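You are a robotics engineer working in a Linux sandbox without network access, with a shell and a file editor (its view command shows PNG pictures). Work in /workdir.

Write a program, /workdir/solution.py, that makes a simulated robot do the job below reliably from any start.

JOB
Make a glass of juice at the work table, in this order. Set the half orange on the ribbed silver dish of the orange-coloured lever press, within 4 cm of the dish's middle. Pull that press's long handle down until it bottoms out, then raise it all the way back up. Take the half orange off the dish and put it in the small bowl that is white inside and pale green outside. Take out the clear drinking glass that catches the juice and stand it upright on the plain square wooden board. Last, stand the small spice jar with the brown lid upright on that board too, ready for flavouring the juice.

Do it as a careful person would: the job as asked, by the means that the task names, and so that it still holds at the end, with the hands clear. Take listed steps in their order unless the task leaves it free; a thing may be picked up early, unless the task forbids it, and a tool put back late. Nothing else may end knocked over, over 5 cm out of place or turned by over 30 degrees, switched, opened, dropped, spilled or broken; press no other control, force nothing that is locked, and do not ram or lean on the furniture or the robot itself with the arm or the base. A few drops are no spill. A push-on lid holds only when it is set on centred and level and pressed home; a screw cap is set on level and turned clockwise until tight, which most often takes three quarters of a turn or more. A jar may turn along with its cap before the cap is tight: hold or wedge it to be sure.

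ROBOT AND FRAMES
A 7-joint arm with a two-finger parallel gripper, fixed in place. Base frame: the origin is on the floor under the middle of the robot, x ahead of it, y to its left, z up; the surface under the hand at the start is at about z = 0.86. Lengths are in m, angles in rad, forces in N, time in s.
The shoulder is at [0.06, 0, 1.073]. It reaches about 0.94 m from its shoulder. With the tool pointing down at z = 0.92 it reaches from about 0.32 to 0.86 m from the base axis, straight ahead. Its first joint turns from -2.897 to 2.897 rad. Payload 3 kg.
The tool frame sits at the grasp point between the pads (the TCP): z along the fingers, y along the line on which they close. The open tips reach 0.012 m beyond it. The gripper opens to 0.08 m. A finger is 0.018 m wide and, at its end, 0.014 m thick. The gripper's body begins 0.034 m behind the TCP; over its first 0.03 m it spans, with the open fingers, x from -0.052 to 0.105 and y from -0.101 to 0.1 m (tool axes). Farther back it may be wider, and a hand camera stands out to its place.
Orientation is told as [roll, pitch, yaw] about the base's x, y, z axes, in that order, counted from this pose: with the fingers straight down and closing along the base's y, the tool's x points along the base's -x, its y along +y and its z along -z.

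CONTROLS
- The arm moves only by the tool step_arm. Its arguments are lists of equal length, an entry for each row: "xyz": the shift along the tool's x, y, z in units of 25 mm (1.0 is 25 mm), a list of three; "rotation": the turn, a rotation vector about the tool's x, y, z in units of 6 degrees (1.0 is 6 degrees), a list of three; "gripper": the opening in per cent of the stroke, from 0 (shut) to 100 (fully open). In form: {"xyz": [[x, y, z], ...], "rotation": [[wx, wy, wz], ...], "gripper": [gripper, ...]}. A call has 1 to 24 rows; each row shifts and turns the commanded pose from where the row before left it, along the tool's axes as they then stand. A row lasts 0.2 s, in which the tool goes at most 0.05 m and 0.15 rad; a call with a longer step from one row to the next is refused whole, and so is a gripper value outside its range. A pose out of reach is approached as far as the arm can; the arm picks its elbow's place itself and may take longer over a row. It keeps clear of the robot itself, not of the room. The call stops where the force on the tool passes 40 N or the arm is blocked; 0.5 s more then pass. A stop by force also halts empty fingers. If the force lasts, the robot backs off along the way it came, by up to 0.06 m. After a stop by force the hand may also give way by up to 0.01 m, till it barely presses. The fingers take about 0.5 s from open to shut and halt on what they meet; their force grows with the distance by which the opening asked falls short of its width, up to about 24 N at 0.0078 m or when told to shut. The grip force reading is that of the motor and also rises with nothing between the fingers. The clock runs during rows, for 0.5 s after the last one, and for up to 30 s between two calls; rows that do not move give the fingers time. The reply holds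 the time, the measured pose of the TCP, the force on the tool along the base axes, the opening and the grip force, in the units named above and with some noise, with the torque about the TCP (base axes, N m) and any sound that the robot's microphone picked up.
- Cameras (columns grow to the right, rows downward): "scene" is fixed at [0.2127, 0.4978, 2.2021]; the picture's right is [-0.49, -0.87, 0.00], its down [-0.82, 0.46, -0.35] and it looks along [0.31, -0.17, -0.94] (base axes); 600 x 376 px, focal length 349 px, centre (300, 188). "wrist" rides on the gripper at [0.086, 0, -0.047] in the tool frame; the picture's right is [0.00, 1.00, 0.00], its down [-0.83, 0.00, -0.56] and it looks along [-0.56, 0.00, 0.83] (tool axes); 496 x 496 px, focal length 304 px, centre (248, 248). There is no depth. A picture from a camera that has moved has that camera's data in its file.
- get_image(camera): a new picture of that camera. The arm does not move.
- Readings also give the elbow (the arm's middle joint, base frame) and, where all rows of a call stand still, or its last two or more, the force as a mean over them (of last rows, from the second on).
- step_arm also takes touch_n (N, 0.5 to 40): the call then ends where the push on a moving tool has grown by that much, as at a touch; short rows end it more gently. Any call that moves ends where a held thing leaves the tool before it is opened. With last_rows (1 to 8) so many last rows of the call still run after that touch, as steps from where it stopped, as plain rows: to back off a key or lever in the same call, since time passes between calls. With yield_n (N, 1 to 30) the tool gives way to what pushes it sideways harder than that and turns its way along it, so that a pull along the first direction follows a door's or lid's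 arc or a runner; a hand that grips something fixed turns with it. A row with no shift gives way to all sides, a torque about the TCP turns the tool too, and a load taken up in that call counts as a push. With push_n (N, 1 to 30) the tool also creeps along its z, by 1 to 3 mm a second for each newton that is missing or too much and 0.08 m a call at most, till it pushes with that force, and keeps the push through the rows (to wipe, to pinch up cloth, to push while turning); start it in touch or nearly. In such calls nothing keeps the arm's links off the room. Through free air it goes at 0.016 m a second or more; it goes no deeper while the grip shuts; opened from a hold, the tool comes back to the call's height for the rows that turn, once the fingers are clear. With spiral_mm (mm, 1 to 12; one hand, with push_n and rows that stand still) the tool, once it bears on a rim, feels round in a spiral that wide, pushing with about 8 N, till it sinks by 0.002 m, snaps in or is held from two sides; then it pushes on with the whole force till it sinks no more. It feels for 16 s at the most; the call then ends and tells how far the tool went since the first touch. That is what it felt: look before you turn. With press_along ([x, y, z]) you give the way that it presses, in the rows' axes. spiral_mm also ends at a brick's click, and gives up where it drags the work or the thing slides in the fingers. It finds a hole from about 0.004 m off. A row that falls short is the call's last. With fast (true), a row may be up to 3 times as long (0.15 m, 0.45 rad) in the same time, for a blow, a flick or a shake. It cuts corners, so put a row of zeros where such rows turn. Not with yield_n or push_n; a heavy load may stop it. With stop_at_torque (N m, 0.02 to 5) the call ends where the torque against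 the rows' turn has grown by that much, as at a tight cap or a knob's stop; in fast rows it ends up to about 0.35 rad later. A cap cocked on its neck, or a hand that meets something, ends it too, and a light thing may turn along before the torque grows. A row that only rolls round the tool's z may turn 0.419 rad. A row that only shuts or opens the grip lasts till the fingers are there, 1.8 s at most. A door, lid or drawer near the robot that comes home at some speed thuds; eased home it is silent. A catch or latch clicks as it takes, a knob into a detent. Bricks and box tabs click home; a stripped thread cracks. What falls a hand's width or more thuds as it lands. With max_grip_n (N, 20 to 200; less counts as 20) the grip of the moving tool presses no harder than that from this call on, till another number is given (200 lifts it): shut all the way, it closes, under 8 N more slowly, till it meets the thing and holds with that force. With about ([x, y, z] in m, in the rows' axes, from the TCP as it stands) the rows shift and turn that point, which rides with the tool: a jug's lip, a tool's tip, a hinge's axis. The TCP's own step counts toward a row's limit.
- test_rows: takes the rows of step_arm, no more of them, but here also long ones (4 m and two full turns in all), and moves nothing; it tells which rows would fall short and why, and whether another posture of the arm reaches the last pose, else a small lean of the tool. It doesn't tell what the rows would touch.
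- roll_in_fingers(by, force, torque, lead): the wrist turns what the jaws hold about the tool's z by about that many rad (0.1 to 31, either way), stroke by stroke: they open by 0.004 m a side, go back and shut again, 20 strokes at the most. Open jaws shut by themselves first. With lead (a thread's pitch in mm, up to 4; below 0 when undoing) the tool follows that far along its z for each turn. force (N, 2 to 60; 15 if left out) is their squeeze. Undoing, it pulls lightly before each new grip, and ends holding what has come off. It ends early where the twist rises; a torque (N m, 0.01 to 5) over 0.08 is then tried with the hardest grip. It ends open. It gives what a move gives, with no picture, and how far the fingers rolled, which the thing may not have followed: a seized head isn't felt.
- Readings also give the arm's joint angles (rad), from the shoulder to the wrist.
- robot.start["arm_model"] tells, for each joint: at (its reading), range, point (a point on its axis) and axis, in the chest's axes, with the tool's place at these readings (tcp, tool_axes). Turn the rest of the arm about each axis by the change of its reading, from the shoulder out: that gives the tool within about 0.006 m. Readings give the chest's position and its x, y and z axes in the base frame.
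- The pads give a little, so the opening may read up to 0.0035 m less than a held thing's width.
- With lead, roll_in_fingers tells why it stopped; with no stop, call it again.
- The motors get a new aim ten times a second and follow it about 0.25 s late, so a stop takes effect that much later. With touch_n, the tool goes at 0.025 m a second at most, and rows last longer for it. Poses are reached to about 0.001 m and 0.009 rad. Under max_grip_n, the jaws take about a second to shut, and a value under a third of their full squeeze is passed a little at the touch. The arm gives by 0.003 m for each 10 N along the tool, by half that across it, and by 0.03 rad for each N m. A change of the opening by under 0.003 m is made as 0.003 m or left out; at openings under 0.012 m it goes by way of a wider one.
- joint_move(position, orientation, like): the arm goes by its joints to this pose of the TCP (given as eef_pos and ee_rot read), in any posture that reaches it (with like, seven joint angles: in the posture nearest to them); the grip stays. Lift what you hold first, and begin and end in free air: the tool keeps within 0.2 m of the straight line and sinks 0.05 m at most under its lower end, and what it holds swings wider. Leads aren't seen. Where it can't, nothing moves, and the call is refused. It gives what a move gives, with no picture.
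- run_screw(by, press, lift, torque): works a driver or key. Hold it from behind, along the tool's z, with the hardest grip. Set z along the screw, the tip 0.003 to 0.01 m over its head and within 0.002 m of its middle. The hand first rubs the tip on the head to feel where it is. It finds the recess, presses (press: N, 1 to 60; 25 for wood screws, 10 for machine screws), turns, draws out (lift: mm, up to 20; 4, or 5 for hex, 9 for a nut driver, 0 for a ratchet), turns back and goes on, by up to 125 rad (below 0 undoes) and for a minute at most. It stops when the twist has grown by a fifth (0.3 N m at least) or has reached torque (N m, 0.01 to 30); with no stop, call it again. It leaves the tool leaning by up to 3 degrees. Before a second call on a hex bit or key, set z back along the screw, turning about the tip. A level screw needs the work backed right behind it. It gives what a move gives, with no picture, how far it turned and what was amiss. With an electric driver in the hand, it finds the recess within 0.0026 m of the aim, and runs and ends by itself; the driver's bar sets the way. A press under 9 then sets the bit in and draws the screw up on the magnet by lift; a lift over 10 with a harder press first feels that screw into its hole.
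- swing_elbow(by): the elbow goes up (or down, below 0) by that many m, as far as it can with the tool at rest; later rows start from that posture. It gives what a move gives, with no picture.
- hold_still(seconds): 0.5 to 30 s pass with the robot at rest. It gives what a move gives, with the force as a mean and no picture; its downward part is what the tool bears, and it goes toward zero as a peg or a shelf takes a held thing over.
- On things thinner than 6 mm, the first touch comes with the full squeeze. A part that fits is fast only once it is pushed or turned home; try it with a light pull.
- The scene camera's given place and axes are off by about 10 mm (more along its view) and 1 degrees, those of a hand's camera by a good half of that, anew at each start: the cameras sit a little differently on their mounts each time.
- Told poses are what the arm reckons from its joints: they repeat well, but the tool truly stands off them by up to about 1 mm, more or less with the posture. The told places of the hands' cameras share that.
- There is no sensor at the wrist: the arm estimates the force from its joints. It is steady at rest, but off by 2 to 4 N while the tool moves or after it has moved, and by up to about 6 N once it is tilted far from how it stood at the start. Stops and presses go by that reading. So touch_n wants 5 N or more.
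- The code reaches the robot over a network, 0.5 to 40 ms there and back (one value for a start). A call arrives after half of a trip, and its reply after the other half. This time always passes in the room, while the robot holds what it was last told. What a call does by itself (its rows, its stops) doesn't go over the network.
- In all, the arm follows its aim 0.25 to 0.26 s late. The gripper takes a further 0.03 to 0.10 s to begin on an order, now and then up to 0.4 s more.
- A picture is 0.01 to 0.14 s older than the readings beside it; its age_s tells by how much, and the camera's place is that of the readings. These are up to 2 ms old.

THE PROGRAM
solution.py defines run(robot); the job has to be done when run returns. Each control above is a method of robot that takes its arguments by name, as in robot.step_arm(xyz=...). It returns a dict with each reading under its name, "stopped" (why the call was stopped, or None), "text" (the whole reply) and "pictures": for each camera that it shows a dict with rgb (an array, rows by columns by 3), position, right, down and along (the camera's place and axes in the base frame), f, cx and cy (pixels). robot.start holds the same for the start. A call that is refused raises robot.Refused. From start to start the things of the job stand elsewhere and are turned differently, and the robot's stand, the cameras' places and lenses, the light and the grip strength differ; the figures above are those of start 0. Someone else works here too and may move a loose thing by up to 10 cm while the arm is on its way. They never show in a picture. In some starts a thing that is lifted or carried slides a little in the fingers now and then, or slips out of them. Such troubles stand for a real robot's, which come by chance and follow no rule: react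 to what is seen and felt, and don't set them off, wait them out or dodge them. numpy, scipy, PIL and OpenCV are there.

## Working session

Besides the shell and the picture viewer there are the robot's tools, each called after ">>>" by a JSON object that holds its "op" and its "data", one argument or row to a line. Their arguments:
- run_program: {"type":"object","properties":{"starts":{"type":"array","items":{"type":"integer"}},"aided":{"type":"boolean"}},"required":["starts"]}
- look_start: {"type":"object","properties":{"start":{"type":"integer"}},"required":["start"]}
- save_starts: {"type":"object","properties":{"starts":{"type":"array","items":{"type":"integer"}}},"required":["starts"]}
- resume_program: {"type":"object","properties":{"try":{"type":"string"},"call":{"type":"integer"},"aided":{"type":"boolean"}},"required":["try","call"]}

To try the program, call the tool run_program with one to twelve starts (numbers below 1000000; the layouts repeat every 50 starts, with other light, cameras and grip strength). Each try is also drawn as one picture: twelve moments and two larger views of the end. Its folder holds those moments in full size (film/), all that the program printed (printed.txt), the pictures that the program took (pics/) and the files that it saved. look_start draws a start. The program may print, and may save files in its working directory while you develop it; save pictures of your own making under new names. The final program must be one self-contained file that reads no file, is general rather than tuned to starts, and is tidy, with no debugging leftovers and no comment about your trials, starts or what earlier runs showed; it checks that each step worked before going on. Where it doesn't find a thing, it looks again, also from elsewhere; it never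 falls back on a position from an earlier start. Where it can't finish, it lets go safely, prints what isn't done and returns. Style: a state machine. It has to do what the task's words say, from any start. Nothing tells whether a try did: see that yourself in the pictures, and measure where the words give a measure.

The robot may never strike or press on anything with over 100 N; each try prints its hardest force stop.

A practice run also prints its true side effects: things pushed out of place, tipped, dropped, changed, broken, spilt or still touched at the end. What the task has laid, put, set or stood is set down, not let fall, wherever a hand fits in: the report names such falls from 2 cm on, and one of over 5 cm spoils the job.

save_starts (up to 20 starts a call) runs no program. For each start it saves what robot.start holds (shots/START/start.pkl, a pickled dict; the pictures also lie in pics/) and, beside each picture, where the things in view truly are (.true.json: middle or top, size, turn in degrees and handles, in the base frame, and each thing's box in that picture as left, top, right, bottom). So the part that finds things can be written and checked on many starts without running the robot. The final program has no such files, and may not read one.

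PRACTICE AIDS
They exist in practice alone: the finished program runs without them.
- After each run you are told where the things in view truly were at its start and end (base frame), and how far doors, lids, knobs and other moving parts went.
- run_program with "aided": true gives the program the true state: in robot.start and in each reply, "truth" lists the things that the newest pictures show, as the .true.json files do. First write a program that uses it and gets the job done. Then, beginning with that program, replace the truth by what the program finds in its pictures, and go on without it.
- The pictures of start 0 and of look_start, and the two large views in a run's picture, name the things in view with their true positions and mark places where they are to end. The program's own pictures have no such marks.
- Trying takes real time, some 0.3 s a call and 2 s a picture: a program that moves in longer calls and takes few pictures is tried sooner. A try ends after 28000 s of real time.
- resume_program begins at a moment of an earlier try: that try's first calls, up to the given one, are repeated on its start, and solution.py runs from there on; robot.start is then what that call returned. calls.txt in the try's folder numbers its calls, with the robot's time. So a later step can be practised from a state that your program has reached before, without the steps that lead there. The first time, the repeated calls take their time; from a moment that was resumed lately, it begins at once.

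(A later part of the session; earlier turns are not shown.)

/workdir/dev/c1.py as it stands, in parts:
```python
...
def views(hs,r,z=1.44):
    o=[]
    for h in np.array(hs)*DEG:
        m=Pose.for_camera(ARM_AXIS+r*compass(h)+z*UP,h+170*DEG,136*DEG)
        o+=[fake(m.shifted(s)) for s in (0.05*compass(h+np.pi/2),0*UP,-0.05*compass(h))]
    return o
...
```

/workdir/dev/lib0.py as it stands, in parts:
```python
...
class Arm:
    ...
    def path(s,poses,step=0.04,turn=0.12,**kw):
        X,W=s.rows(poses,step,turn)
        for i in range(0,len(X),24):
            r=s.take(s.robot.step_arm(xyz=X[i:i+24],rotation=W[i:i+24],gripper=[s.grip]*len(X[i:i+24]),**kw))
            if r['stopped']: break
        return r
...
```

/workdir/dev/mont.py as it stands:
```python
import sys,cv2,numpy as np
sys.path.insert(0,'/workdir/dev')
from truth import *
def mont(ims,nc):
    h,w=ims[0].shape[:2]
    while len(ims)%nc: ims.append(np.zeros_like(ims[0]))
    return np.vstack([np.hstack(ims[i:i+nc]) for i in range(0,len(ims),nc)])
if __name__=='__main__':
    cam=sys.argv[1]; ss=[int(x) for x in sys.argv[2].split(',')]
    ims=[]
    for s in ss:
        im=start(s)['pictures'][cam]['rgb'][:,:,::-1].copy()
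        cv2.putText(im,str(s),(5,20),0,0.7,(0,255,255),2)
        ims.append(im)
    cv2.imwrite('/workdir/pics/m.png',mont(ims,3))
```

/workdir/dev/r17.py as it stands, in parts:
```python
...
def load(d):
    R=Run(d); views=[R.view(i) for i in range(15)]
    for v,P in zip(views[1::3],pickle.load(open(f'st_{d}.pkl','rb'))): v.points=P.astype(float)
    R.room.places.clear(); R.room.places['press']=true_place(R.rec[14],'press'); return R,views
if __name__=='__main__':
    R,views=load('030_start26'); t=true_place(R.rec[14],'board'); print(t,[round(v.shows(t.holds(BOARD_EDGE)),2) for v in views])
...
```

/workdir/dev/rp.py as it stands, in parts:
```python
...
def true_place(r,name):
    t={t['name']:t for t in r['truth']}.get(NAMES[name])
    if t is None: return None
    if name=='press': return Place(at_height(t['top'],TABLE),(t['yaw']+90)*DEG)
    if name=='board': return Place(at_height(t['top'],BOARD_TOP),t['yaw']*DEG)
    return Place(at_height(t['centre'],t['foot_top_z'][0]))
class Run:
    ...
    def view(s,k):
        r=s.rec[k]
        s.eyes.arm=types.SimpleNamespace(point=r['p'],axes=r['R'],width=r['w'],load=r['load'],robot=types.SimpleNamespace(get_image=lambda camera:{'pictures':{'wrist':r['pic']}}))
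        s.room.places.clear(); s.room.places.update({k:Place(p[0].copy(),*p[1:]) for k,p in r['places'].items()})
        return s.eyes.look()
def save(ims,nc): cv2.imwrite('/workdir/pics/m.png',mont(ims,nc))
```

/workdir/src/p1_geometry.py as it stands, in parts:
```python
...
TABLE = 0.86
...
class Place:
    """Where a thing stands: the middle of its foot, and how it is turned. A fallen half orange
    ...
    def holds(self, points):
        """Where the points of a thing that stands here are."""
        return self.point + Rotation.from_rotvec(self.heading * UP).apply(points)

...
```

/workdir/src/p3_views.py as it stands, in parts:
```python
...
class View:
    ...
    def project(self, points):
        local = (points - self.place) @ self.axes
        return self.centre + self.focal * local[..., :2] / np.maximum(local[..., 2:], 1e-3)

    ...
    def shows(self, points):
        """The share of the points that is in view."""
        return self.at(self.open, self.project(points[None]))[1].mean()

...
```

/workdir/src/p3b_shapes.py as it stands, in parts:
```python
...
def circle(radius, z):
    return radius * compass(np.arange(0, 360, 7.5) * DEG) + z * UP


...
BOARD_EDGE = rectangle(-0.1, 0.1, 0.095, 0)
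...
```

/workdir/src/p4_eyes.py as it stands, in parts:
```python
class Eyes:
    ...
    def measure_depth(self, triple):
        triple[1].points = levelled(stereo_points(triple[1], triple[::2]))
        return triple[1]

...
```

>>> {"op": "run_program", "data": {
  "starts": [39,40,42,43,44,45,46,47,48,3,17,28],
  "aided": true
}}

```text
start 39: the program ran to its end; ended at 285 s after 148 calls; force stops 0; side effects: none; picture: runs/033_start39/film.png
truly, at the start (base frame, m): orange half middle [0.418, 0.147, 0.878], turned -178.0 degrees; citrus press dish top [0.605, 0.28, 1.029], turned -90.0 degrees; citrus press lever middle [0.726, 0.28, 1.212], turned to -0.0 degrees (shut 0.0, open 106.0); muesli bowl middle [0.555, 0.079, 0.89], turned 161.0 degrees; juice glass middle [0.605, 0.28, 0.924], turned 90.0 degrees; fruit board top [0.429, 0.511, 0.871], turned 95.0 degrees; spice jar middle [0.617, -0.074, 0.903], turned -110.0 degrees
truly, at the end (base frame, m): orange half middle [0.554, 0.079, 0.9], turned -152.0 degrees; citrus press dish top [0.606, 0.283, 1.029], turned -92.0 degrees; citrus press lever middle [0.727, 0.278, 1.212], turned to -0.0 degrees (shut 0.0, open 106.0); muesli bowl middle [0.555, 0.079, 0.89], turned 160.0 degrees; juice glass middle [0.452, 0.553, 0.92], turned 144.0 degrees; fruit board top [0.429, 0.511, 0.871], turned 95.0 degrees; spice jar middle [0.4, 0.471, 0.915], turned -81.0 degrees; lid middle [0.4, 0.471, 0.954], turned -81.0 degrees; walnut middle [0.578, 0.496, 0.881], turned 90.0 degrees; walnut middle [0.584, 0.544, 0.88], turned 91.0 degrees; fruit board middle [0.429, 0.511, 0.866], turned 95.0 degrees; walnut middle [0.614, 0.494, 0.877], turned 98.0 degrees; walnut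 middle [0.623, 0.54, 0.881], turned 90.0 degrees; walnut middle [0.578, 0.584, 0.88], turned 90.0 degrees; citrus press middle [0.551, 0.285, 0.976], turned -92.0 degrees; nut tray middle [0.6, 0.54, 0.87], turned 90.0 degrees
truly, parts that move: citrus press lever turns from 0 (shut) to 106 (open) degrees: -0 at the start, -0 to 96.4 on the way, -0 at the end; oat flaker crank turns from 0 (shut) to 360 (open) degrees: 0 at the start, 0 to 0 on the way, 0 at the end; churn crank turns from 0 (shut) to 360 (open) degrees: -0 at the start, -0 to -0 on the way, -0 at the end; nutcracker lever turns from 0 (shut) to 106 (open) degrees: -0 at the start, -0 to -0 on the way, -0 at the end; churn paddle turns from 0 (shut) to 360 (open) degrees: -0 at the start, -0 to -0 on the way, -0 at the end

start 40: the program ran to its end; ended at 268 s after 147 calls; force stops 0; side effects: none; picture: runs/033_start40/film.png
truly, at the start (base frame, m): orange half middle [0.492, 0.115, 0.878], turned 180.0 degrees; citrus press dish top [0.605, 0.28, 1.029], turned -90.0 degrees; citrus press lever middle [0.726, 0.28, 1.212], turned to -0.0 degrees (shut 0.0, open 106.0); muesli bowl middle [0.56, -0.022, 0.89], turned -112.0 degrees; juice glass middle [0.605, 0.28, 0.924], turned 90.0 degrees; fruit board top [0.386, 0.456, 0.871], turned -95.0 degrees; spice jar middle [0.294, -0.084, 0.903], turned -99.0 degrees
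truly, at the end (base frame, m): orange half middle [0.558, -0.022, 0.9], turned -148.0 degrees; citrus press dish top [0.605, 0.28, 1.029], turned -90.0 degrees; citrus press lever middle [0.726, 0.28, 1.212], turned to -0.0 degrees (shut 0.0, open 106.0); muesli bowl middle [0.56, -0.022, 0.89], turned -112.0 degrees; juice glass middle [0.409, 0.496, 0.92], turned 145.0 degrees; fruit board top [0.386, 0.456, 0.871], turned -95.0 degrees; spice jar middle [0.358, 0.416, 0.915], turned 156.0 degrees; lid middle [0.358, 0.416, 0.954], turned 156.0 degrees; fruit board middle [0.386, 0.456, 0.866], turned -95.0 degrees; citrus press middle [0.55, 0.28, 0.976], turned -90.0 degrees; walnut middle [0.578, 0.496, 0.881], turned 90.0 degrees; walnut middle [0.583, 0.545, 0.88], turned 91.0 degrees; walnut middle [0.614, 0.494, 0.877], turned 98.0 degrees; walnut middle [0.623, 0.54, 0.881], turned 90.0 degrees; walnut middle [0.578, 0.584, 0.88], turned 90.0 degrees; nut tray middle [0.6, 0.54, 0.87], turned 90.0 degrees
truly, parts that move: citrus press lever turns from 0 (shut) to 106 (open) degrees: -0 at the start, -0 to 96.4 on the way, -0 at the end; oat flaker crank turns from 0 (shut) to 360 (open) degrees: 0 at the start, 0 to 0 on the way, 0 at the end; churn crank turns from 0 (shut) to 360 (open) degrees: -0 at the start, -0 to -0 on the way, -0 at the end; nutcracker lever turns from 0 (shut) to 106 (open) degrees: -0 at the start, -0 to -0 on the way, -0 at the end; churn paddle turns from 0 (shut) to 360 (open) degrees: -0 at the start, -0 to -0 on the way, -0 at the end

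start 42: the program ran to its end; ended at 293 s after 159 calls; force stops 0; side effects: none; picture: runs/033_start42/film.png
truly, at the start (base frame, m): orange half middle [0.495, 0.105, 0.878], turned 136.0 degrees; citrus press dish top [0.605, 0.28, 1.029], turned -90.0 degrees; citrus press lever middle [0.726, 0.28, 1.212], turned to -0.0 degrees (shut 0.0, open 106.0); muesli bowl middle [0.526, -0.12, 0.89], turned -132.0 degrees; juice glass middle [0.605, 0.28, 0.924], turned 90.0 degrees; fruit board top [0.379, 0.585, 0.871], turned -22.0 degrees; spice jar middle [0.296, 0.034, 0.903], turned -143.0 degrees
truly, at the end (base frame, m): orange half middle [0.526, -0.12, 0.9], turned 19.0 degrees; citrus press dish top [0.605, 0.281, 1.029], turned -90.0 degrees; citrus press lever middle [0.727, 0.28, 1.212], turned to -0.0 degrees (shut 0.0, open 106.0); muesli bowl middle [0.526, -0.12, 0.89], turned -132.0 degrees; juice glass middle [0.394, 0.628, 0.92], turned 152.0 degrees; fruit board top [0.379, 0.585, 0.871], turned -22.0 degrees; spice jar middle [0.352, 0.547, 0.915], turned 90.0 degrees; lid middle [0.352, 0.547, 0.954], turned 90.0 degrees; fruit board middle [0.379, 0.585, 0.866], turned -22.0 degrees; walnut middle [0.583, 0.545, 0.88], turned 91.0 degrees; walnut middle [0.578, 0.584, 0.88], turned 90.0 degrees; walnut middle [0.578, 0.496, 0.881], turned 90.0 degrees
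truly, parts that move: citrus press lever turns from 0 (shut) to 106 (open) degrees: -0 at the start, -0 to 96.5 on the way, -0 at the end; oat flaker crank turns from 0 (shut) to 360 (open) degrees: 0 at the start, 0 to 0 on the way, 0 at the end; churn crank turns from 0 (shut) to 360 (open) degrees: -0 at the start, -0 to -0 on the way, -0 at the end; nutcracker lever turns from 0 (shut) to 106 (open) degrees: -0 at the start, -0 to -0 on the way, -0 at the end
   33 stand_jar watch board 0.0 3
stand_jar: the board is not where it was
   36 search find board 1.84 5

start 43: the program ran to its end; ended at 301 s after 163 calls; force stops 0; side effects: orange half was let fall 2 cm into its place; picture: runs/033_start43/film.png
truly, at the start (base frame, m): orange half middle [0.49, 0.13, 0.878], turned -10.0 degrees; citrus press dish top [0.605, 0.28, 1.029], turned -90.0 degrees; citrus press lever middle [0.726, 0.28, 1.212], turned to -0.0 degrees (shut 0.0, open 106.0); muesli bowl middle [0.757, 0.007, 0.89], turned -113.0 degrees; juice glass middle [0.605, 0.28, 0.924], turned 90.0 degrees; fruit board top [0.356, 0.586, 0.871], turned -164.0 degrees; spice jar middle [0.457, -0.002, 0.903], turned -83.0 degrees
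truly, at the end (base frame, m): orange half middle [0.761, 0.007, 0.9], turned -125.0 degrees; citrus press dish top [0.606, 0.281, 1.029], turned -92.0 degrees; citrus press lever middle [0.728, 0.278, 1.212], turned to -0.0 degrees (shut 0.0, open 106.0); muesli bowl middle [0.757, 0.007, 0.89], turned -113.0 degrees; juice glass middle [0.372, 0.63, 0.92], turned 154.0 degrees; fruit board top [0.356, 0.586, 0.871], turned -165.0 degrees; spice jar middle [0.326, 0.545, 0.915], turned 11.0 degrees; lid middle [0.326, 0.545, 0.954], turned 11.0 degrees; fruit board middle [0.356, 0.586, 0.866], turned -165.0 degrees; walnut middle [0.584, 0.544, 0.88], turned 91.0 degrees; walnut middle [0.578, 0.584, 0.88], turned 90.0 degrees; walnut middle [0.578, 0.496, 0.881], turned 90.0 degrees; walnut middle [0.623, 0.54, 0.881], turned 90.0 degrees; nut tray middle [0.6, 0.54, 0.87], turned 90.0 degrees; walnut middle [0.614, 0.494, 0.877], turned 98.0 degrees; walnut middle [0.631, 0.578, 0.878], turned 80.0 degrees
truly, parts that move: citrus press lever turns from 0 (shut) to 106 (open) degrees: -0 at the start, -0 to 96.4 on the way, -0 at the end; oat flaker crank turns from 0 (shut) to 360 (open) degrees: 0 at the start, 0 to 0 on the way, 0 at the end; churn crank turns from 0 (shut) to 360 (open) degrees: -0 at the start, -0 to -0 on the way, -0 at the end; nutcracker lever turns from 0 (shut) to 106 (open) degrees: -0 at the start, -0 to -0 on the way, -0 at the end; churn paddle turns from 0 (shut) to 360 (open) degrees: -0 at the start, -0 to -0 on the way, -0 at the end
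   23 fill_bowl watch bowl 0.32 19
fill_bowl: the bowl is not where it was
   26 search find bowl 1.93 1 
   28 fill_bowl watch bowl 0.33 17

start 44: the program ran to its end; ended at 275 s after 148 calls; force stops 0; side effects: none; picture: runs/033_start44/film.png
truly, at the start (base frame, m): orange half middle [0.534, -0.094, 0.878], turned 80.0 degrees; citrus press dish top [0.655, 0.03, 1.029], turned -90.0 degrees; citrus press lever middle [0.776, 0.03, 1.212], turned to -0.0 degrees (shut 0.0, open 106.0); muesli bowl middle [0.589, -0.264, 0.89], turned 176.0 degrees; juice glass middle [0.655, 0.03, 0.924], turned 90.0 degrees; fruit board top [0.453, 0.435, 0.871], turned -84.0 degrees; spice jar middle [0.321, -0.371, 0.903], turned 74.0 degrees
truly, at the end (base frame, m): orange half middle [0.588, -0.263, 0.9], turned 54.0 degrees; citrus press dish top [0.658, 0.035, 1.029], turned -93.0 degrees; citrus press lever middle [0.779, 0.029, 1.212], turned to -0.0 degrees (shut 0.0, open 106.0); muesli bowl middle [0.589, -0.264, 0.89], turned 176.0 degrees; juice glass middle [0.481, 0.474, 0.92], turned 149.0 degrees; fruit board top [0.453, 0.435, 0.871], turned -84.0 degrees; spice jar middle [0.423, 0.397, 0.915], turned 147.0 degrees; lid middle [0.423, 0.397, 0.954], turned 147.0 degrees; fruit board middle [0.453, 0.435, 0.866], turned -84.0 degrees; walnut middle [0.628, 0.334, 0.88], turned 90.0 degrees; walnut middle [0.634, 0.294, 0.88], turned 91.0 degrees; walnut middle [0.628, 0.246, 0.881], turned 90.0 degrees; walnut middle [0.673, 0.29, 0.881], turned 90.0 degrees; walnut middle [0.681, 0.328, 0.878], turned 80.0 degrees; nut tray middle [0.65, 0.29, 0.87], turned 90.0 degrees; walnut middle [0.664, 0.244, 0.877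], turned 98.0 degrees
truly, parts that move: citrus press lever turns from 0 (shut) to 106 (open) degrees: -0 at the start, -0 to 96.4 on the way, -0 at the end; oat flaker crank turns from 0 (shut) to 360 (open) degrees: 0 at the start, 0 to 0 on the way, 0 at the end; churn crank turns from 0 (shut) to 360 (open) degrees: -0 at the start, -0 to -0 on the way, -0 at the end; nutcracker lever turns from 0 (shut) to 106 (open) degrees: -0 at the start, -0 to -0 on the way, -0 at the end; churn paddle turns from 0 (shut) to 360 (open) degrees: -0 at the start, -0 to -0 on the way, -0 at the end

start 45: the program ran to its end; ended at 268 s after 145 calls; force stops 0; side effects: none; picture: runs/033_start45/film.png
truly, at the start (base frame, m): orange half middle [0.321, 0.213, 0.878], turned 104.0 degrees; citrus press dish top [0.605, 0.28, 1.029], turned -90.0 degrees; citrus press lever middle [0.726, 0.28, 1.212], turned to -0.0 degrees (shut 0.0, open 106.0); muesli bowl middle [0.676, 0.124, 0.89], turned -149.0 degrees; juice glass middle [0.605, 0.28, 0.924], turned 90.0 degrees; fruit board top [0.383, 0.655, 0.871], turned -95.0 degrees; spice jar middle [0.448, -0.164, 0.903], turned -170.0 degrees
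truly, at the end (base frame, m): orange half middle [0.678, 0.126, 0.9], turned -34.0 degrees; citrus press dish top [0.606, 0.282, 1.029], turned -91.0 degrees; citrus press lever middle [0.727, 0.28, 1.212], turned to -0.0 degrees (shut 0.0, open 106.0); muesli bowl middle [0.676, 0.124, 0.89], turned -149.0 degrees; juice glass middle [0.808, 0.545, 0.908], turned 133.0 degrees; fruit board top [0.383, 0.655, 0.871], turned -95.0 degrees; spice jar middle [0.448, -0.165, 0.903], turned -170.0 degrees; lid middle [0.448, -0.165, 0.942], turned -170.0 degrees; oat flaker crank middle [0.769, -0.06, 1.026], turned to 0.0 degrees (shut 0.0, open 360.0)
truly, parts that move: citrus press lever turns from 0 (shut) to 106 (open) degrees: -0 at the start, -0 to 96.3 on the way, -0 at the end; oat flaker crank turns from 0 (shut) to 360 (open) degrees: 0 at the start, 0 to 0 on the way, 0 at the end; churn crank turns from 0 (shut) to 360 (open) degrees: -0 at the start, -0 to -0 on the way, -0 at the end; nutcracker lever turns from 0 (shut) to 106 (open) degrees: -0 at the start, -0 to -0 on the way, -0 at the end; churn paddle turns from 0 (shut) to 360 (open) degrees: -0 at the start, -0 to -0 on the way, -0 at the end; waffle iron switch turns from -10 (shut) to 10 (open) degrees: -10 at the start, -10 to -10 on the way, -10 at the end; waffle iron lid turns from 0 (shut) to 102 (open) degrees: -0 at the start, -0 to -0 on the way, -0 at the end
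   14 survey find board 1.45 480 
   29 stand_glass see board 1.35 475
   30 stand_glass see glass 0.91 7
stand_glass: the glass is not where it was
   33 search find glass 1.24 15 
stand_jar: there is no free way within reach
stand_jar: there is no free way within reach
stand_jar: there is no free way within reach
stand_jar: there is no free way within reach
stand_jar: there is no free way within reach
stand_jar: there is no free way within reach
stand_jar: there is no free way within reach
stand_jar: there is no free way within reach
Not done: standing the jar on the board, the final check

start 46: the program ran to its end; ended at 288 s after 158 calls; force stops 0; side effects: none; picture: runs/033_start46/film.png
truly, at the start (base frame, m): orange half middle [0.491, 0.165, 0.878], turned -9.0 degrees; citrus press dish top [0.605, 0.33, 1.029], turned -90.0 degrees; citrus press lever middle [0.726, 0.33, 1.212], turned to -0.0 degrees (shut 0.0, open 106.0); muesli bowl middle [0.642, 0.139, 0.89], turned -100.0 degrees; juice glass middle [0.605, 0.33, 0.924], turned 90.0 degrees; fruit board top [0.372, 0.55, 0.871], turned -95.0 degrees; spice jar middle [0.39, 0.234, 0.903], turned 78.0 degrees
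truly, at the end (base frame, m): orange half middle [0.641, 0.139, 0.9], turned -2.0 degrees; citrus press dish top [0.605, 0.332, 1.029], turned -90.0 degrees; citrus press lever middle [0.726, 0.332, 1.212], turned to -0.0 degrees (shut 0.0, open 106.0); muesli bowl middle [0.642, 0.139, 0.89], turned -99.0 degrees; juice glass middle [0.379, 0.594, 0.92], turned 141.0 degrees; fruit board top [0.372, 0.55, 0.871], turned -95.0 degrees; spice jar middle [0.351, 0.511, 0.915], turned 73.0 degrees; lid middle [0.351, 0.511, 0.954], turned 73.0 degrees; fruit board middle [0.372, 0.55, 0.866], turned -95.0 degrees; walnut middle [0.578, 0.546, 0.881], turned 90.0 degrees; walnut middle [0.583, 0.595, 0.88], turned 91.0 degrees; walnut middle [0.614, 0.544, 0.877], turned 98.0 degrees; walnut middle [0.578, 0.634, 0.88], turned 90.0 degrees; walnut middle [0.623, 0.59, 0.881], turned 90.0 degrees; citrus press middle [0.55, 0.332, 0.976], turned -90.0 degrees; nut tray middle [0.6, 0.59, 0.87], turned 90.0 degrees
truly, parts that move: citrus press lever turns from 0 (shut) to 106 (open) degrees: -0 at the start, -0 to 96.4 on the way, -0 at the end; oat flaker crank turns from 0 (shut) to 360 (open) degrees: 0 at the start, 0 to 0 on the way, 0 at the end; churn crank turns from 0 (shut) to 360 (open) degrees: -0 at the start, -0 to -0 on the way, -0 at the end; nutcracker lever turns from 0 (shut) to 106 (open) degrees: -0 at the start, -0 to -0 on the way, -0 at the end; churn paddle turns from 0 (shut) to 360 (open) degrees: -0 at the start, -0 to -0 on the way, -0 at the end
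   14 survey find board 1.24 27 
   29 stand_glass see board 1.72 16
stand_jar: the board is not where it was
   36 search find board 1.52 2

start 47: the program ran to its end; ended at 308 s after 164 calls; force stops 0; side effects: none; picture: runs/033_start47/film.png
truly, at the start (base frame, m): orange half middle [0.394, 0.142, 0.878], turned -122.0 degrees; citrus press dish top [0.605, 0.28, 1.029], turned -90.0 degrees; citrus press lever middle [0.726, 0.28, 1.212], turned to -0.0 degrees (shut 0.0, open 106.0); muesli bowl middle [0.621, -0.117, 0.89], turned -116.0 degrees; juice glass middle [0.605, 0.28, 0.924], turned 90.0 degrees; fruit board top [0.397, 0.617, 0.871], turned -94.0 degrees; spice jar middle [0.461, 0.03, 0.903], turned 9.0 degrees
truly, at the end (base frame, m): orange half middle [0.62, -0.116, 0.9], turned -62.0 degrees; citrus press dish top [0.606, 0.281, 1.029], turned -92.0 degrees; citrus press lever middle [0.727, 0.277, 1.212], turned to -0.0 degrees (shut 0.0, open 106.0); muesli bowl middle [0.621, -0.117, 0.89], turned -117.0 degrees; juice glass middle [0.417, 0.659, 0.92], turned 152.0 degrees; fruit board top [0.397, 0.617, 0.871], turned -94.0 degrees; spice jar middle [0.373, 0.576, 0.915], turned 39.0 degrees; lid middle [0.373, 0.576, 0.954], turned 39.0 degrees; fruit board middle [0.397, 0.617, 0.866], turned -94.0 degrees; walnut middle [0.584, 0.544, 0.88], turned 91.0 degrees; walnut middle [0.578, 0.584, 0.88], turned 90.0 degrees; walnut middle [0.578, 0.496, 0.881], turned 90.0 degrees; nut tray middle [0.6, 0.54, 0.87], turned 90.0 degrees; walnut middle [0.623, 0.54, 0.881], turned 90.0 degrees; walnut middle [0.614, 0.494, 0.877], turned 98.0 degrees; walnut middle [0.631, 0.578, 0.878], turned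 80.0 degrees
truly, parts that move: citrus press lever turns from 0 (shut) to 106 (open) degrees: -0 at the start, -0 to 96.5 on the way, -0 at the end; oat flaker crank turns from 0 (shut) to 360 (open) degrees: 0 at the start, 0 to 0 on the way, 0 at the end; churn crank turns from 0 (shut) to 360 (open) degrees: -0 at the start, -0 to -0 on the way, -0 at the end; nutcracker lever turns from 0 (shut) to 106 (open) degrees: -0 at the start, -0 to -0 on the way, -0 at the end; churn paddle turns from 0 (shut) to 360 (open) degrees: -0 at the start, -0 to -0 on the way, -0 at the end
   14 survey find board 1.47 50 
   29 stand_glass see board 0.0 67
stand_glass: the board is not where it was
   32 search find board 2.17 1

start 48: the program ran to its end; ended at 290 s after 152 calls; force stops 0; side effects: none; picture: runs/033_start48/film.png
truly, at the start (base frame, m): orange half middle [0.29, 0.172, 0.878], turned 143.0 degrees; citrus press dish top [0.605, 0.23, 1.029], turned -90.0 degrees; citrus press lever middle [0.726, 0.23, 1.212], turned to -0.0 degrees (shut 0.0, open 106.0); muesli bowl middle [0.637, -0.152, 0.89], turned 62.0 degrees; juice glass middle [0.605, 0.23, 0.924], turned 90.0 degrees; fruit board top [0.356, 0.573, 0.871], turned -151.0 degrees; spice jar middle [0.378, -0.132, 0.903], turned 146.0 degrees
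truly, at the end (base frame, m): orange half middle [0.635, -0.151, 0.9], turned -86.0 degrees; citrus press dish top [0.606, 0.232, 1.029], turned -91.0 degrees; citrus press lever middle [0.727, 0.229, 1.212], turned to -0.0 degrees (shut 0.0, open 106.0); muesli bowl middle [0.637, -0.152, 0.89], turned 62.0 degrees; juice glass middle [0.376, 0.617, 0.92], turned 153.0 degrees; fruit board top [0.356, 0.573, 0.871], turned -151.0 degrees; spice jar middle [0.33, 0.531, 0.915], turned -98.0 degrees; lid middle [0.33, 0.531, 0.954], turned -98.0 degrees; fruit board middle [0.356, 0.573, 0.866], turned -151.0 degrees; walnut middle [0.578, 0.534, 0.88], turned 90.0 degrees; walnut middle [0.584, 0.494, 0.88], turned 91.0 degrees; walnut middle [0.578, 0.446, 0.881], turned 90.0 degrees; walnut middle [0.623, 0.49, 0.881], turned 90.0 degrees; nut tray middle [0.6, 0.49, 0.87], turned 90.0 degrees; walnut middle [0.631, 0.528, 0.878], turned 80.0 degrees; walnut middle [0.614, 0.444, 0.877], turned 98.0 degrees
truly, parts that move: citrus press lever turns from 0 (shut) to 106 (open) degrees: -0 at the start, -0 to 96.6 on the way, -0 at the end; oat flaker crank turns from 0 (shut) to 360 (open) degrees: 0 at the start, 0 to 0 on the way, 0 at the end; churn crank turns from 0 (shut) to 360 (open) degrees: -0 at the start, -0 to -0 on the way, -0 at the end; nutcracker lever turns from 0 (shut) to 106 (open) degrees: -0 at the start, -0 to -0 on the way, -0 at the end; churn paddle turns from 0 (shut) to 360 (open) degrees: -0 at the start, -0 to -0 on the way, -0 at the end

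start 3: the program ran to its end; ended at 311 s after 165 calls; force stops 0; side effects: orange half was let fall 2 cm into its place; picture: runs/033_start3/film.png
truly, at the start (base frame, m): orange half middle [0.488, 0.192, 0.878], turned -93.0 degrees; citrus press dish top [0.655, 0.33, 1.029], turned -90.0 degrees; citrus press lever middle [0.776, 0.33, 1.212], turned to -0.0 degrees (shut 0.0, open 106.0); muesli bowl middle [0.852, 0.214, 0.89], turned -18.0 degrees; juice glass middle [0.655, 0.33, 0.924], turned 90.0 degrees; fruit board top [0.43, 0.632, 0.871], turned -177.0 degrees; spice jar middle [0.427, -0.17, 0.903], turned -141.0 degrees
truly, at the end (base frame, m): orange half middle [0.854, 0.217, 0.9], turned -99.0 degrees; citrus press dish top [0.657, 0.332, 1.029], turned -92.0 degrees; citrus press lever middle [0.778, 0.327, 1.212], turned to -0.0 degrees (shut 0.0, open 106.0); muesli bowl middle [0.852, 0.214, 0.89], turned -18.0 degrees; juice glass middle [0.45, 0.674, 0.92], turned 154.0 degrees; fruit board top [0.43, 0.632, 0.871], turned -177.0 degrees; spice jar middle [0.402, 0.592, 0.915], turned -86.0 degrees; lid middle [0.402, 0.592, 0.954], turned -86.0 degrees; fruit board middle [0.43, 0.632, 0.866], turned -177.0 degrees; walnut middle [0.628, 0.546, 0.881], turned 90.0 degrees; walnut middle [0.633, 0.595, 0.88], turned 91.0 degrees; walnut middle [0.628, 0.634, 0.88], turned 90.0 degrees; nut tray middle [0.65, 0.59, 0.87], turned 90.0 degrees; walnut middle [0.664, 0.544, 0.877], turned 98.0 degrees; walnut middle [0.673, 0.59, 0.881], turned 90.0 degrees
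truly, parts that move: citrus press lever turns from 0 (shut) to 106 (open) degrees: -0 at the start, -0 to 96.9 on the way, -0 at the end; oat flaker crank turns from 0 (shut) to 360 (open) degrees: 0 at the start, 0 to 0 on the way, 0 at the end; churn crank turns from 0 (shut) to 360 (open) degrees: -0 at the start, -0 to -0 on the way, -0 at the end; nutcracker lever turns from 0 (shut) to 106 (open) degrees: -0 at the start, -0 to -0 on the way, -0 at the end; churn paddle turns from 0 (shut) to 360 (open) degrees: -0 at the start, -0 to -0 on the way, -0 at the end
   23 fill_bowl watch bowl 0.65 6
fill_bowl: the bowl is not where it was
   26 search find bowl 1.77 1 
   28 fill_bowl watch bowl 0.66 4

start 17: the program ran to its end; ended at 281 s after 149 calls; force stops 0; side effects: orange half was let fall 2 cm into its place; picture: runs/033_start17/film.png
truly, at the start (base frame, m): orange half middle [0.462, 0.048, 0.878], turned 169.0 degrees; citrus press dish top [0.605, 0.23, 1.029], turned -90.0 degrees; citrus press lever middle [0.726, 0.23, 1.212], turned to -0.0 degrees (shut 0.0, open 106.0); muesli bowl middle [0.793, -0.043, 0.89], turned -19.0 degrees; juice glass middle [0.605, 0.23, 0.924], turned 90.0 degrees; fruit board top [0.362, 0.564, 0.871], turned 170.0 degrees; spice jar middle [0.486, -0.097, 0.903], turned 87.0 degrees
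truly, at the end (base frame, m): orange half middle [0.795, -0.044, 0.9], turned 59.0 degrees; citrus press dish top [0.605, 0.23, 1.029], turned -90.0 degrees; citrus press lever middle [0.726, 0.23, 1.212], turned to -0.0 degrees (shut 0.0, open 106.0); muesli bowl middle [0.793, -0.042, 0.89], turned -19.0 degrees; juice glass middle [0.813, 0.498, 0.908], turned 131.0 degrees; fruit board top [0.362, 0.564, 0.871], turned 170.0 degrees; spice jar middle [0.81, 0.417, 0.919], turned 173.0 degrees; walnut middle [0.578, 0.446, 0.881], turned 90.0 degrees; walnut middle [0.583, 0.495, 0.88], turned 91.0 degrees; walnut middle [0.614, 0.444, 0.877], turned 98.0 degrees; walnut middle [0.623, 0.49, 0.881], turned 90.0 degrees; walnut middle [0.578, 0.534, 0.88], turned 90.0 degrees; nut tray middle [0.6, 0.49, 0.87], turned 90.0 degrees; walnut middle [0.631, 0.528, 0.878], turned 80.0 degrees; citrus press middle [0.55, 0.23, 0.976], turned -90.0 degrees; fruit board middle [0.362, 0.564, 0.866], turned 170.0 degrees
truly, parts that move: citrus press lever turns from 0 (shut) to 106 (open) degrees: -0 at the start, -0 to 96.5 on the way, -0 at the end; oat flaker crank turns from 0 (shut) to 360 (open) degrees: 0 at the start, 0 to 0 on the way, 0 at the end; churn crank turns from 0 (shut) to 360 (open) degrees: -0 at the start, -0 to -0 on the way, -0 at the end; nutcracker lever turns from 0 (shut) to 106 (open) degrees: -0 at the start, -0 to -0 on the way, -0 at the end; churn paddle turns from 0 (shut) to 360 (open) degrees: -0 at the start, -0 to -0 on the way, -0 at the end; waffle iron switch turns from -10 (shut) to 10 (open) degrees: -10 at the start, -10 to -10 on the way, -10 at the end; waffle iron lid turns from 0 (shut) to 102 (open) degrees: -0 at the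 start, -0 to -0 on the way, -0 at the end
   14 survey find board 1.51 488 
   29 stand_glass see board 1.34 485
   30 stand_glass see glass 1.02 13
   37 final_check see board 1.51 487
   37 final_check see glass 1.23 15

start 28: the program ran to its end; ended at 271 s after 148 calls; force stops 0; side effects: none; picture: runs/033_start28/film.png
truly, at the start (base frame, m): orange half middle [0.346, -0.183, 0.878], turned 126.0 degrees; citrus press dish top [0.661, -0.265, 1.029], turned -135.0 degrees; citrus press lever middle [0.747, -0.351, 1.212], turned to -0.0 degrees (shut 0.0, open 106.0); muesli bowl middle [0.602, -0.409, 0.89], turned -129.0 degrees; juice glass middle [0.661, -0.265, 0.924], turned 45.0 degrees; fruit board top [0.697, 0.126, 0.871], turned -87.0 degrees; spice jar middle [0.131, -0.357, 0.903], turned 137.0 degrees
truly, at the end (base frame, m): orange half middle [0.599, -0.411, 0.9], turned 22.0 degrees; citrus press dish top [0.667, -0.264, 1.029], turned -138.0 degrees; citrus press lever middle [0.748, -0.354, 1.212], turned to -0.0 degrees (shut 0.0, open 106.0); muesli bowl middle [0.602, -0.411, 0.89], turned -129.0 degrees; juice glass middle [0.742, 0.141, 0.92], turned 101.0 degrees; fruit board top [0.697, 0.126, 0.871], turned -87.0 degrees; spice jar middle [0.649, 0.132, 0.915], turned -169.0 degrees; lid middle [0.649, 0.132, 0.954], turned -169.0 degrees; fruit board middle [0.697, 0.126, 0.866], turned -87.0 degrees; walnut middle [0.833, -0.063, 0.88], turned 46.0 degrees; walnut middle [0.795, -0.094, 0.881], turned 45.0 degrees; walnut middle [0.857, -0.031, 0.88], turned 45.0 degrees; walnut middle [0.858, -0.094, 0.881], turned 45.0 degrees; walnut middle [0.819, -0.12, 0.877], turned 53.0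 degrees; nut tray middle [0.841, -0.078, 0.87], turned 45.0 degrees; walnut middle [0.89, -0.073, 0.878], turned 35.0 degrees
truly, parts that move: citrus press lever turns from 0 (shut) to 106 (open) degrees: -0 at the start, -0 to 96.4 on the way, -0 at the end; oat flaker crank turns from 0 (shut) to 360 (open) degrees: 0 at the start, 0 to 0 on the way, 0 at the end; churn crank turns from 0 (shut) to 360 (open) degrees: -0 at the start, -0 to -0 on the way, -0 at the end; nutcracker lever turns from 0 (shut) to 106 (open) degrees: -0 at the start, -0 to -0 on the way, -0 at the end; churn paddle turns from 0 (shut) to 360 (open) degrees: -0 at the start, -0 to -0 on the way, -0 at the end
```

```bash
cd /workdir/dev; cat r16.py; cat > r22.py <<'E'
from rp import *
ims=[]
for d in sys.argv[1:]:
    R=Run(d.split('/')[-1]); pl=R.rec[15]['places']['board']; f=Place(pl[0],pl[1]); t=true_place(R.rec[15],'board')
    for k in (1,4,13,10) if 0 else range(15):
        v=R.view(k)
        if k%3==1 and max(v.shows(t.holds(BOARD_EDGE)),v.shows(f.holds(BOARD_EDGE)))>0.9:
            im=v.rgb[:,:,::-1].copy()
            for p,c in ((t,(0,255,0)),(f,(255,0,0))):
                for q in v.project(p.holds(BOARD_EDGE)): cv2.circle(im,tuple(np.int32(q)),3,c,-1)
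            cv2.putText(im,f'{d[-7:]} {k}',(5,20),0,0.7,(255,0,0),2); ims.append(im)
save(ims,4)
E
python r22.py 033_start45 033_start17 033_start46 033_start47
```

```text
# survey regression: true belief, error, best false belief
from rp import *
import time,os
res={}
for d in sys.argv[1:]:
    d=d.split('/')[-1]; R=Run(d); views=[R.view(i) for i in range(15)]; R.room.places.clear(); f=f'st_{d}.pkl'
    if not os.path.exists(f): pickle.dump([R.eyes.measure_depth(views[3*i:3*i+3]).points.astype(np.float32) for i in range(5)],open(f,'wb'))
    for v,P in zip(views[1::3],pickle.load(open(f,'rb'))): v.points=P.astype(float)
    for name in ("press","board","bowl","orange","jar"):
        t0=time.process_time(); t=true_place(R.rec[14],name)
        J=[R.eyes.judge(name,views,g,0.6) for f in ((False,True) if 'fallen '+name in LOOKS else (False,)) for g in R.eyes.guesses(name,views,Place(Eyes.TABLE_MIDDLE,0,f),Eyes.TABLE_SPAN)]
        ok=lambda p: gap(p.point,t.point)<0.015 and not p.fallen
        b,e,p=max([(b,gap(p.point,t.point)*1000,p) for p,b in J if ok(p)] or [(0,0,t)],key=lambda x:x[0]); R.room.places[name]=p
        n=max([(b,p.fallen) for p,b in J if not ok(p)] or [(0,0)])
        res.setdefault(name,[]).append((b,e,n[0],b-n[0],time.process_time()-t0))
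        if b<1.1 or b-n[0]<0.2: print(d,name,np.round([b,e,*n],2))
for k,v in res.items():
    v=np.array(v); print(k,'pos',np.sort(v[:,0])[:3].round(2),'err',v[:,1].max().round(),'neg',np.sort(v[:,2])[-3:].round(2),'margin',v[:,3].min().round(2),'t',v[:,4].mean().round(1))
```

View /workdir/pics/m.png

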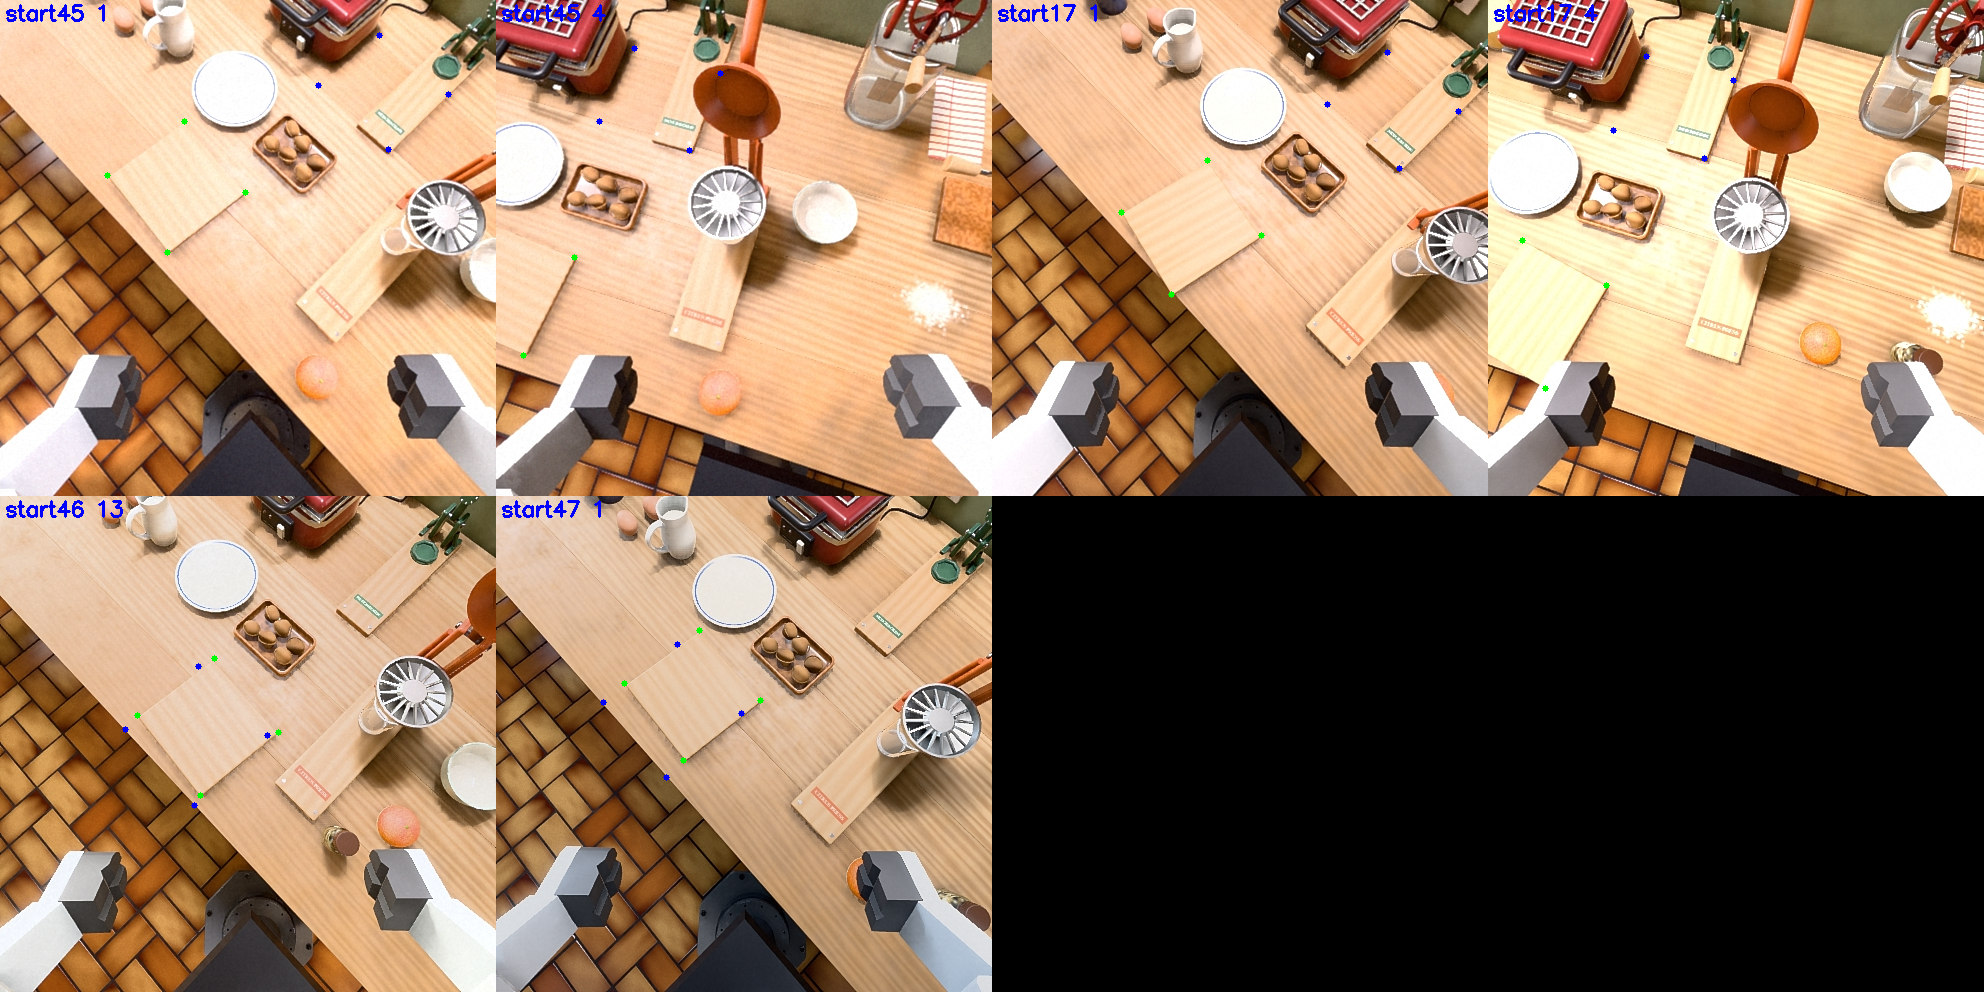

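```bash
cd /workdir/dev; cat > r23.py <<'E'
from rp import *
import os
def survey(d):
    R=Run(d); views=[R.view(i) for i in range(15)]; R.room.places.clear(); f=f'st_{d}.pkl'
    if not os.path.exists(f): pickle.dump([R.eyes.measure_depth(views[3*i:3*i+3]).points.astype(np.float32) for i in range(5)],open(f,'wb'))
    for v,P in zip(views[1::3],pickle.load(open(f,'rb'))): v.points=P.astype(float)
    return R,views
def hmap(P,t,f=None):
    im=np.zeros((400,480,3),np.uint8); pix=lambda p: np.c_[(0.95-p[:,1])/0.0025,(1.05-p[:,0])/0.0025].astype(int)
    c=cv2.applyColorMap(np.uint8(np.clip((P[:,2]-TABLE+0.012)/0.04,0,1)*255)[:,None],cv2.COLORMAP_JET)[:,0]
    for (x,y),k in zip(pix(P),c):
        if 0<=x<480 and 0<=y<400: im[y:y+2,x:x+2]=k
    cv2.polylines(im,[pix(t.holds(BOARD_EDGE[[0,1,3,2]]))],True,(255,255,255),1)
    return im
if __name__=='__main__':
    ims=[]
    for d in sys.argv[1:]:
        d=d.split('/')[-1]; R,views=survey(d); t=true_place(R.rec[14],'board')
        im=hmap(np.concatenate([v.points for v in views]),t); cv2.putText(im,d,(5,390),0,0.6,(255,255,255),1); ims.append(im)
    save(ims,4)
E
python r23.py ../runs/033_*
```

```text
(no output)
```

View /workdir/pics/m.png

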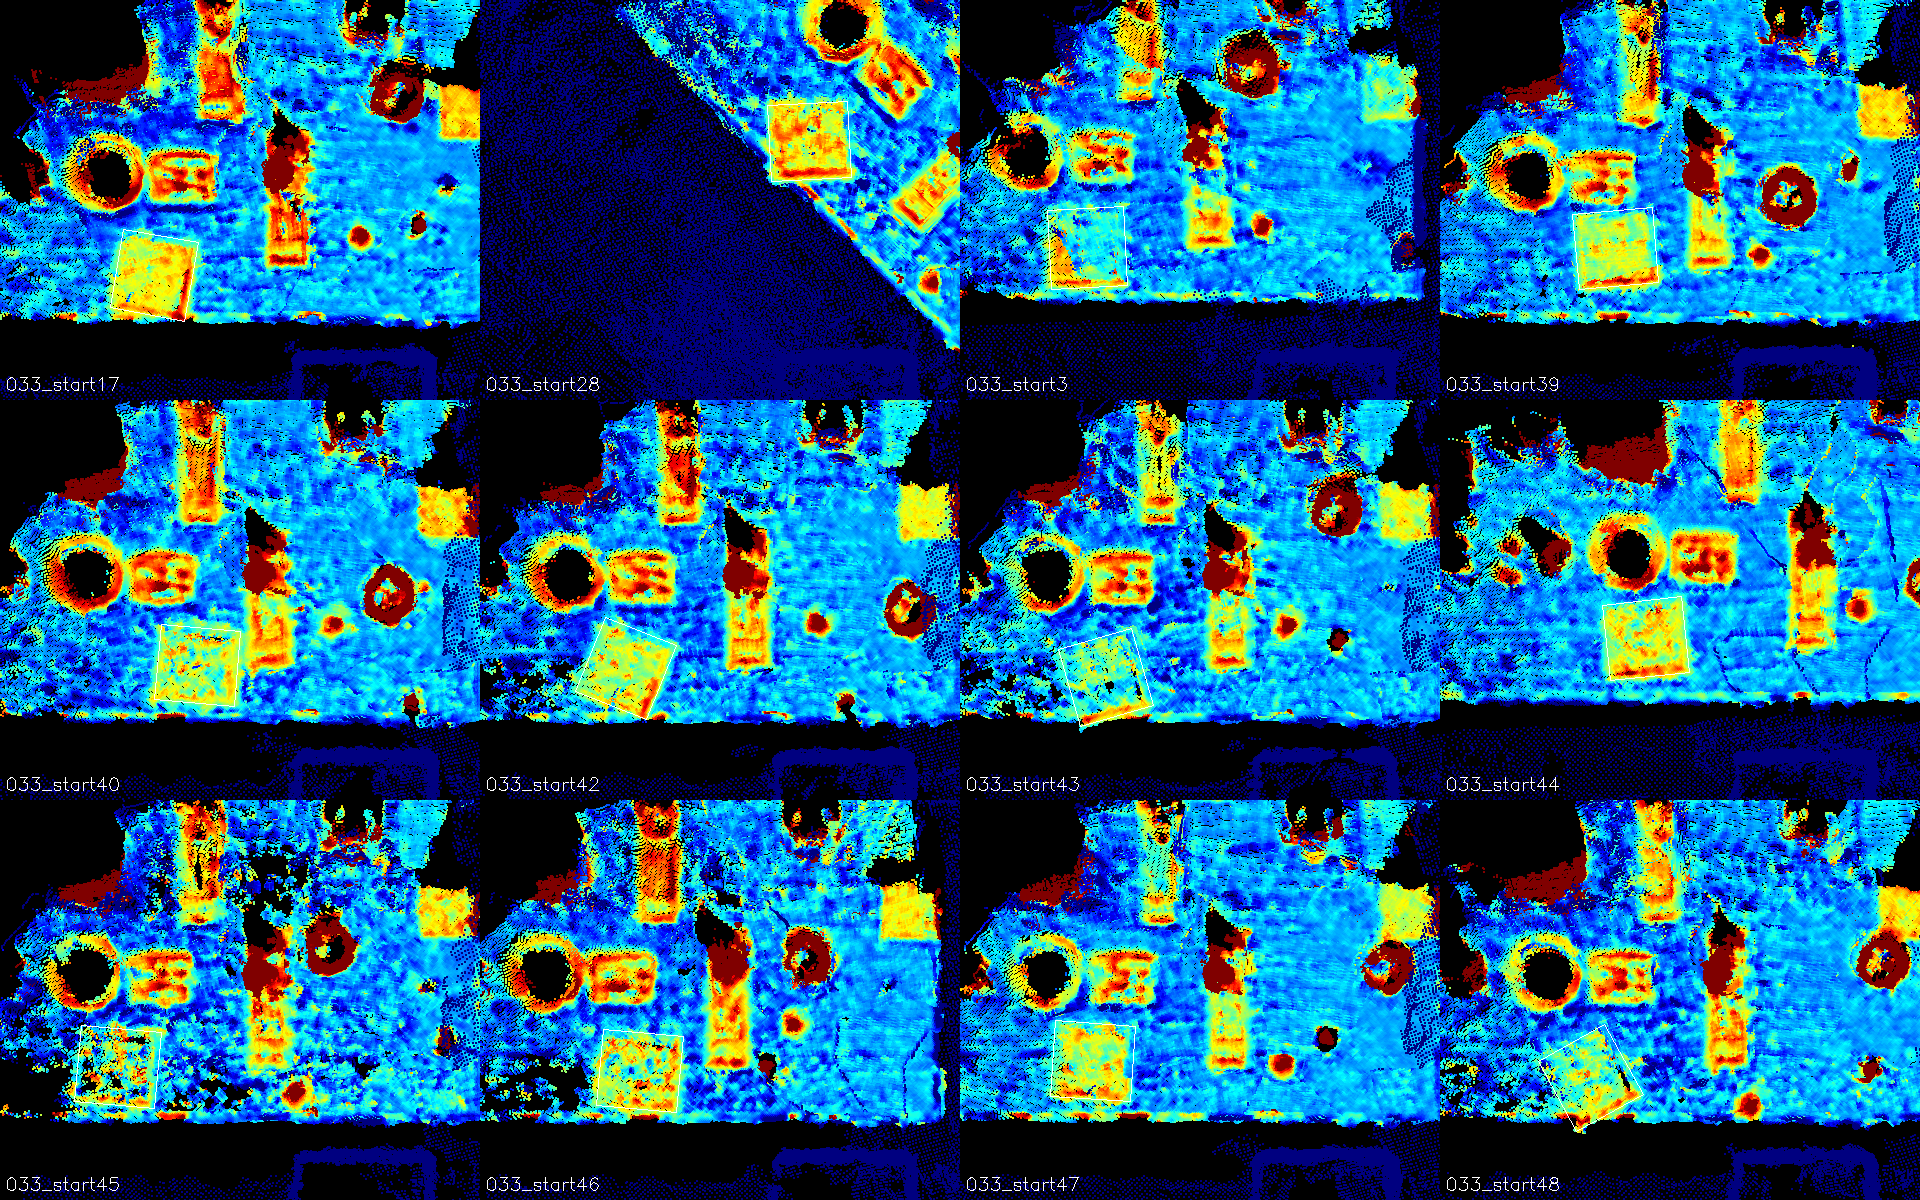

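```bash
cd /workdir/dev; cat > r24.py <<'E'
# cache: for each run the survey and the close looks at the board (points + true place)
from r23 import *
out=[]
for d in sys.argv[1:]:
    d=d.split('/')[-1]
    try: R,views=survey(d)
    except Exception as e: print(d,'skip',repr(e)[:50]); continue
    t=true_place(R.rec[14],'board'); out.append((d,'survey',list(range(15)),[v.points.astype(np.float32) for v in views[1::3]],t.point,t.heading))
    for k,st,who,name,b,e in R.NOTES:
        if name=='board' and k>15 and (who=='find' or who=='see' and (st=='final_check' or d>'033')):
            if not(R.rec[k-2]['tag']==st): continue
            V=[R.view(i) for i in range(k-2,k+1)]
            if np.linalg.norm(V[0].place-V[1].place)>0.06: continue
            P=R.eyes.measure_depth(V).points; t=true_place(R.rec[k],'board')
            out.append((d,st+('+'+R.rec[k]['held'] if R.rec[k]['held'] else ''),list(range(k-2,k+1)),[P.astype(np.float32)],t.point,t.heading))
pickle.dump(out,open('B.pkl','wb')); print(len(out),Counter(o[1] for o in out))
E
time python r24.py ../runs/028_* ../runs/029_* ../runs/03[0-3]_*
cat > r25.py <<'E'
from r23 import *
B=[b for b in pickle.load(open('B.pkl','rb')) if b[1]!='survey' and b[0]>'033']
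ims=[]
for d,st,ks,P,p,h in B:
    im=hmap(np.concatenate(P),Place(p,h)); x,y=int((0.95-p[1])/0.0025),int((1.05-p[0])/0.0025)
    im=cv2.getRectSubPix(im,(220,220),(x,y)); cv2.putText(im,d[9:]+' '+st,(3,212),0,0.45,(255,255,255),1); ims.append(im)
save(ims,7)
E
python r25.py
```

```text
114 Counter({'final_check': 44, 'survey': 43, 'stand_glass+glass': 13, 'search+jar': 6, 'search+glass': 5, 'search': 3})
real	1m40.710s
user	1m36.985s
sys	0m1.842s
```

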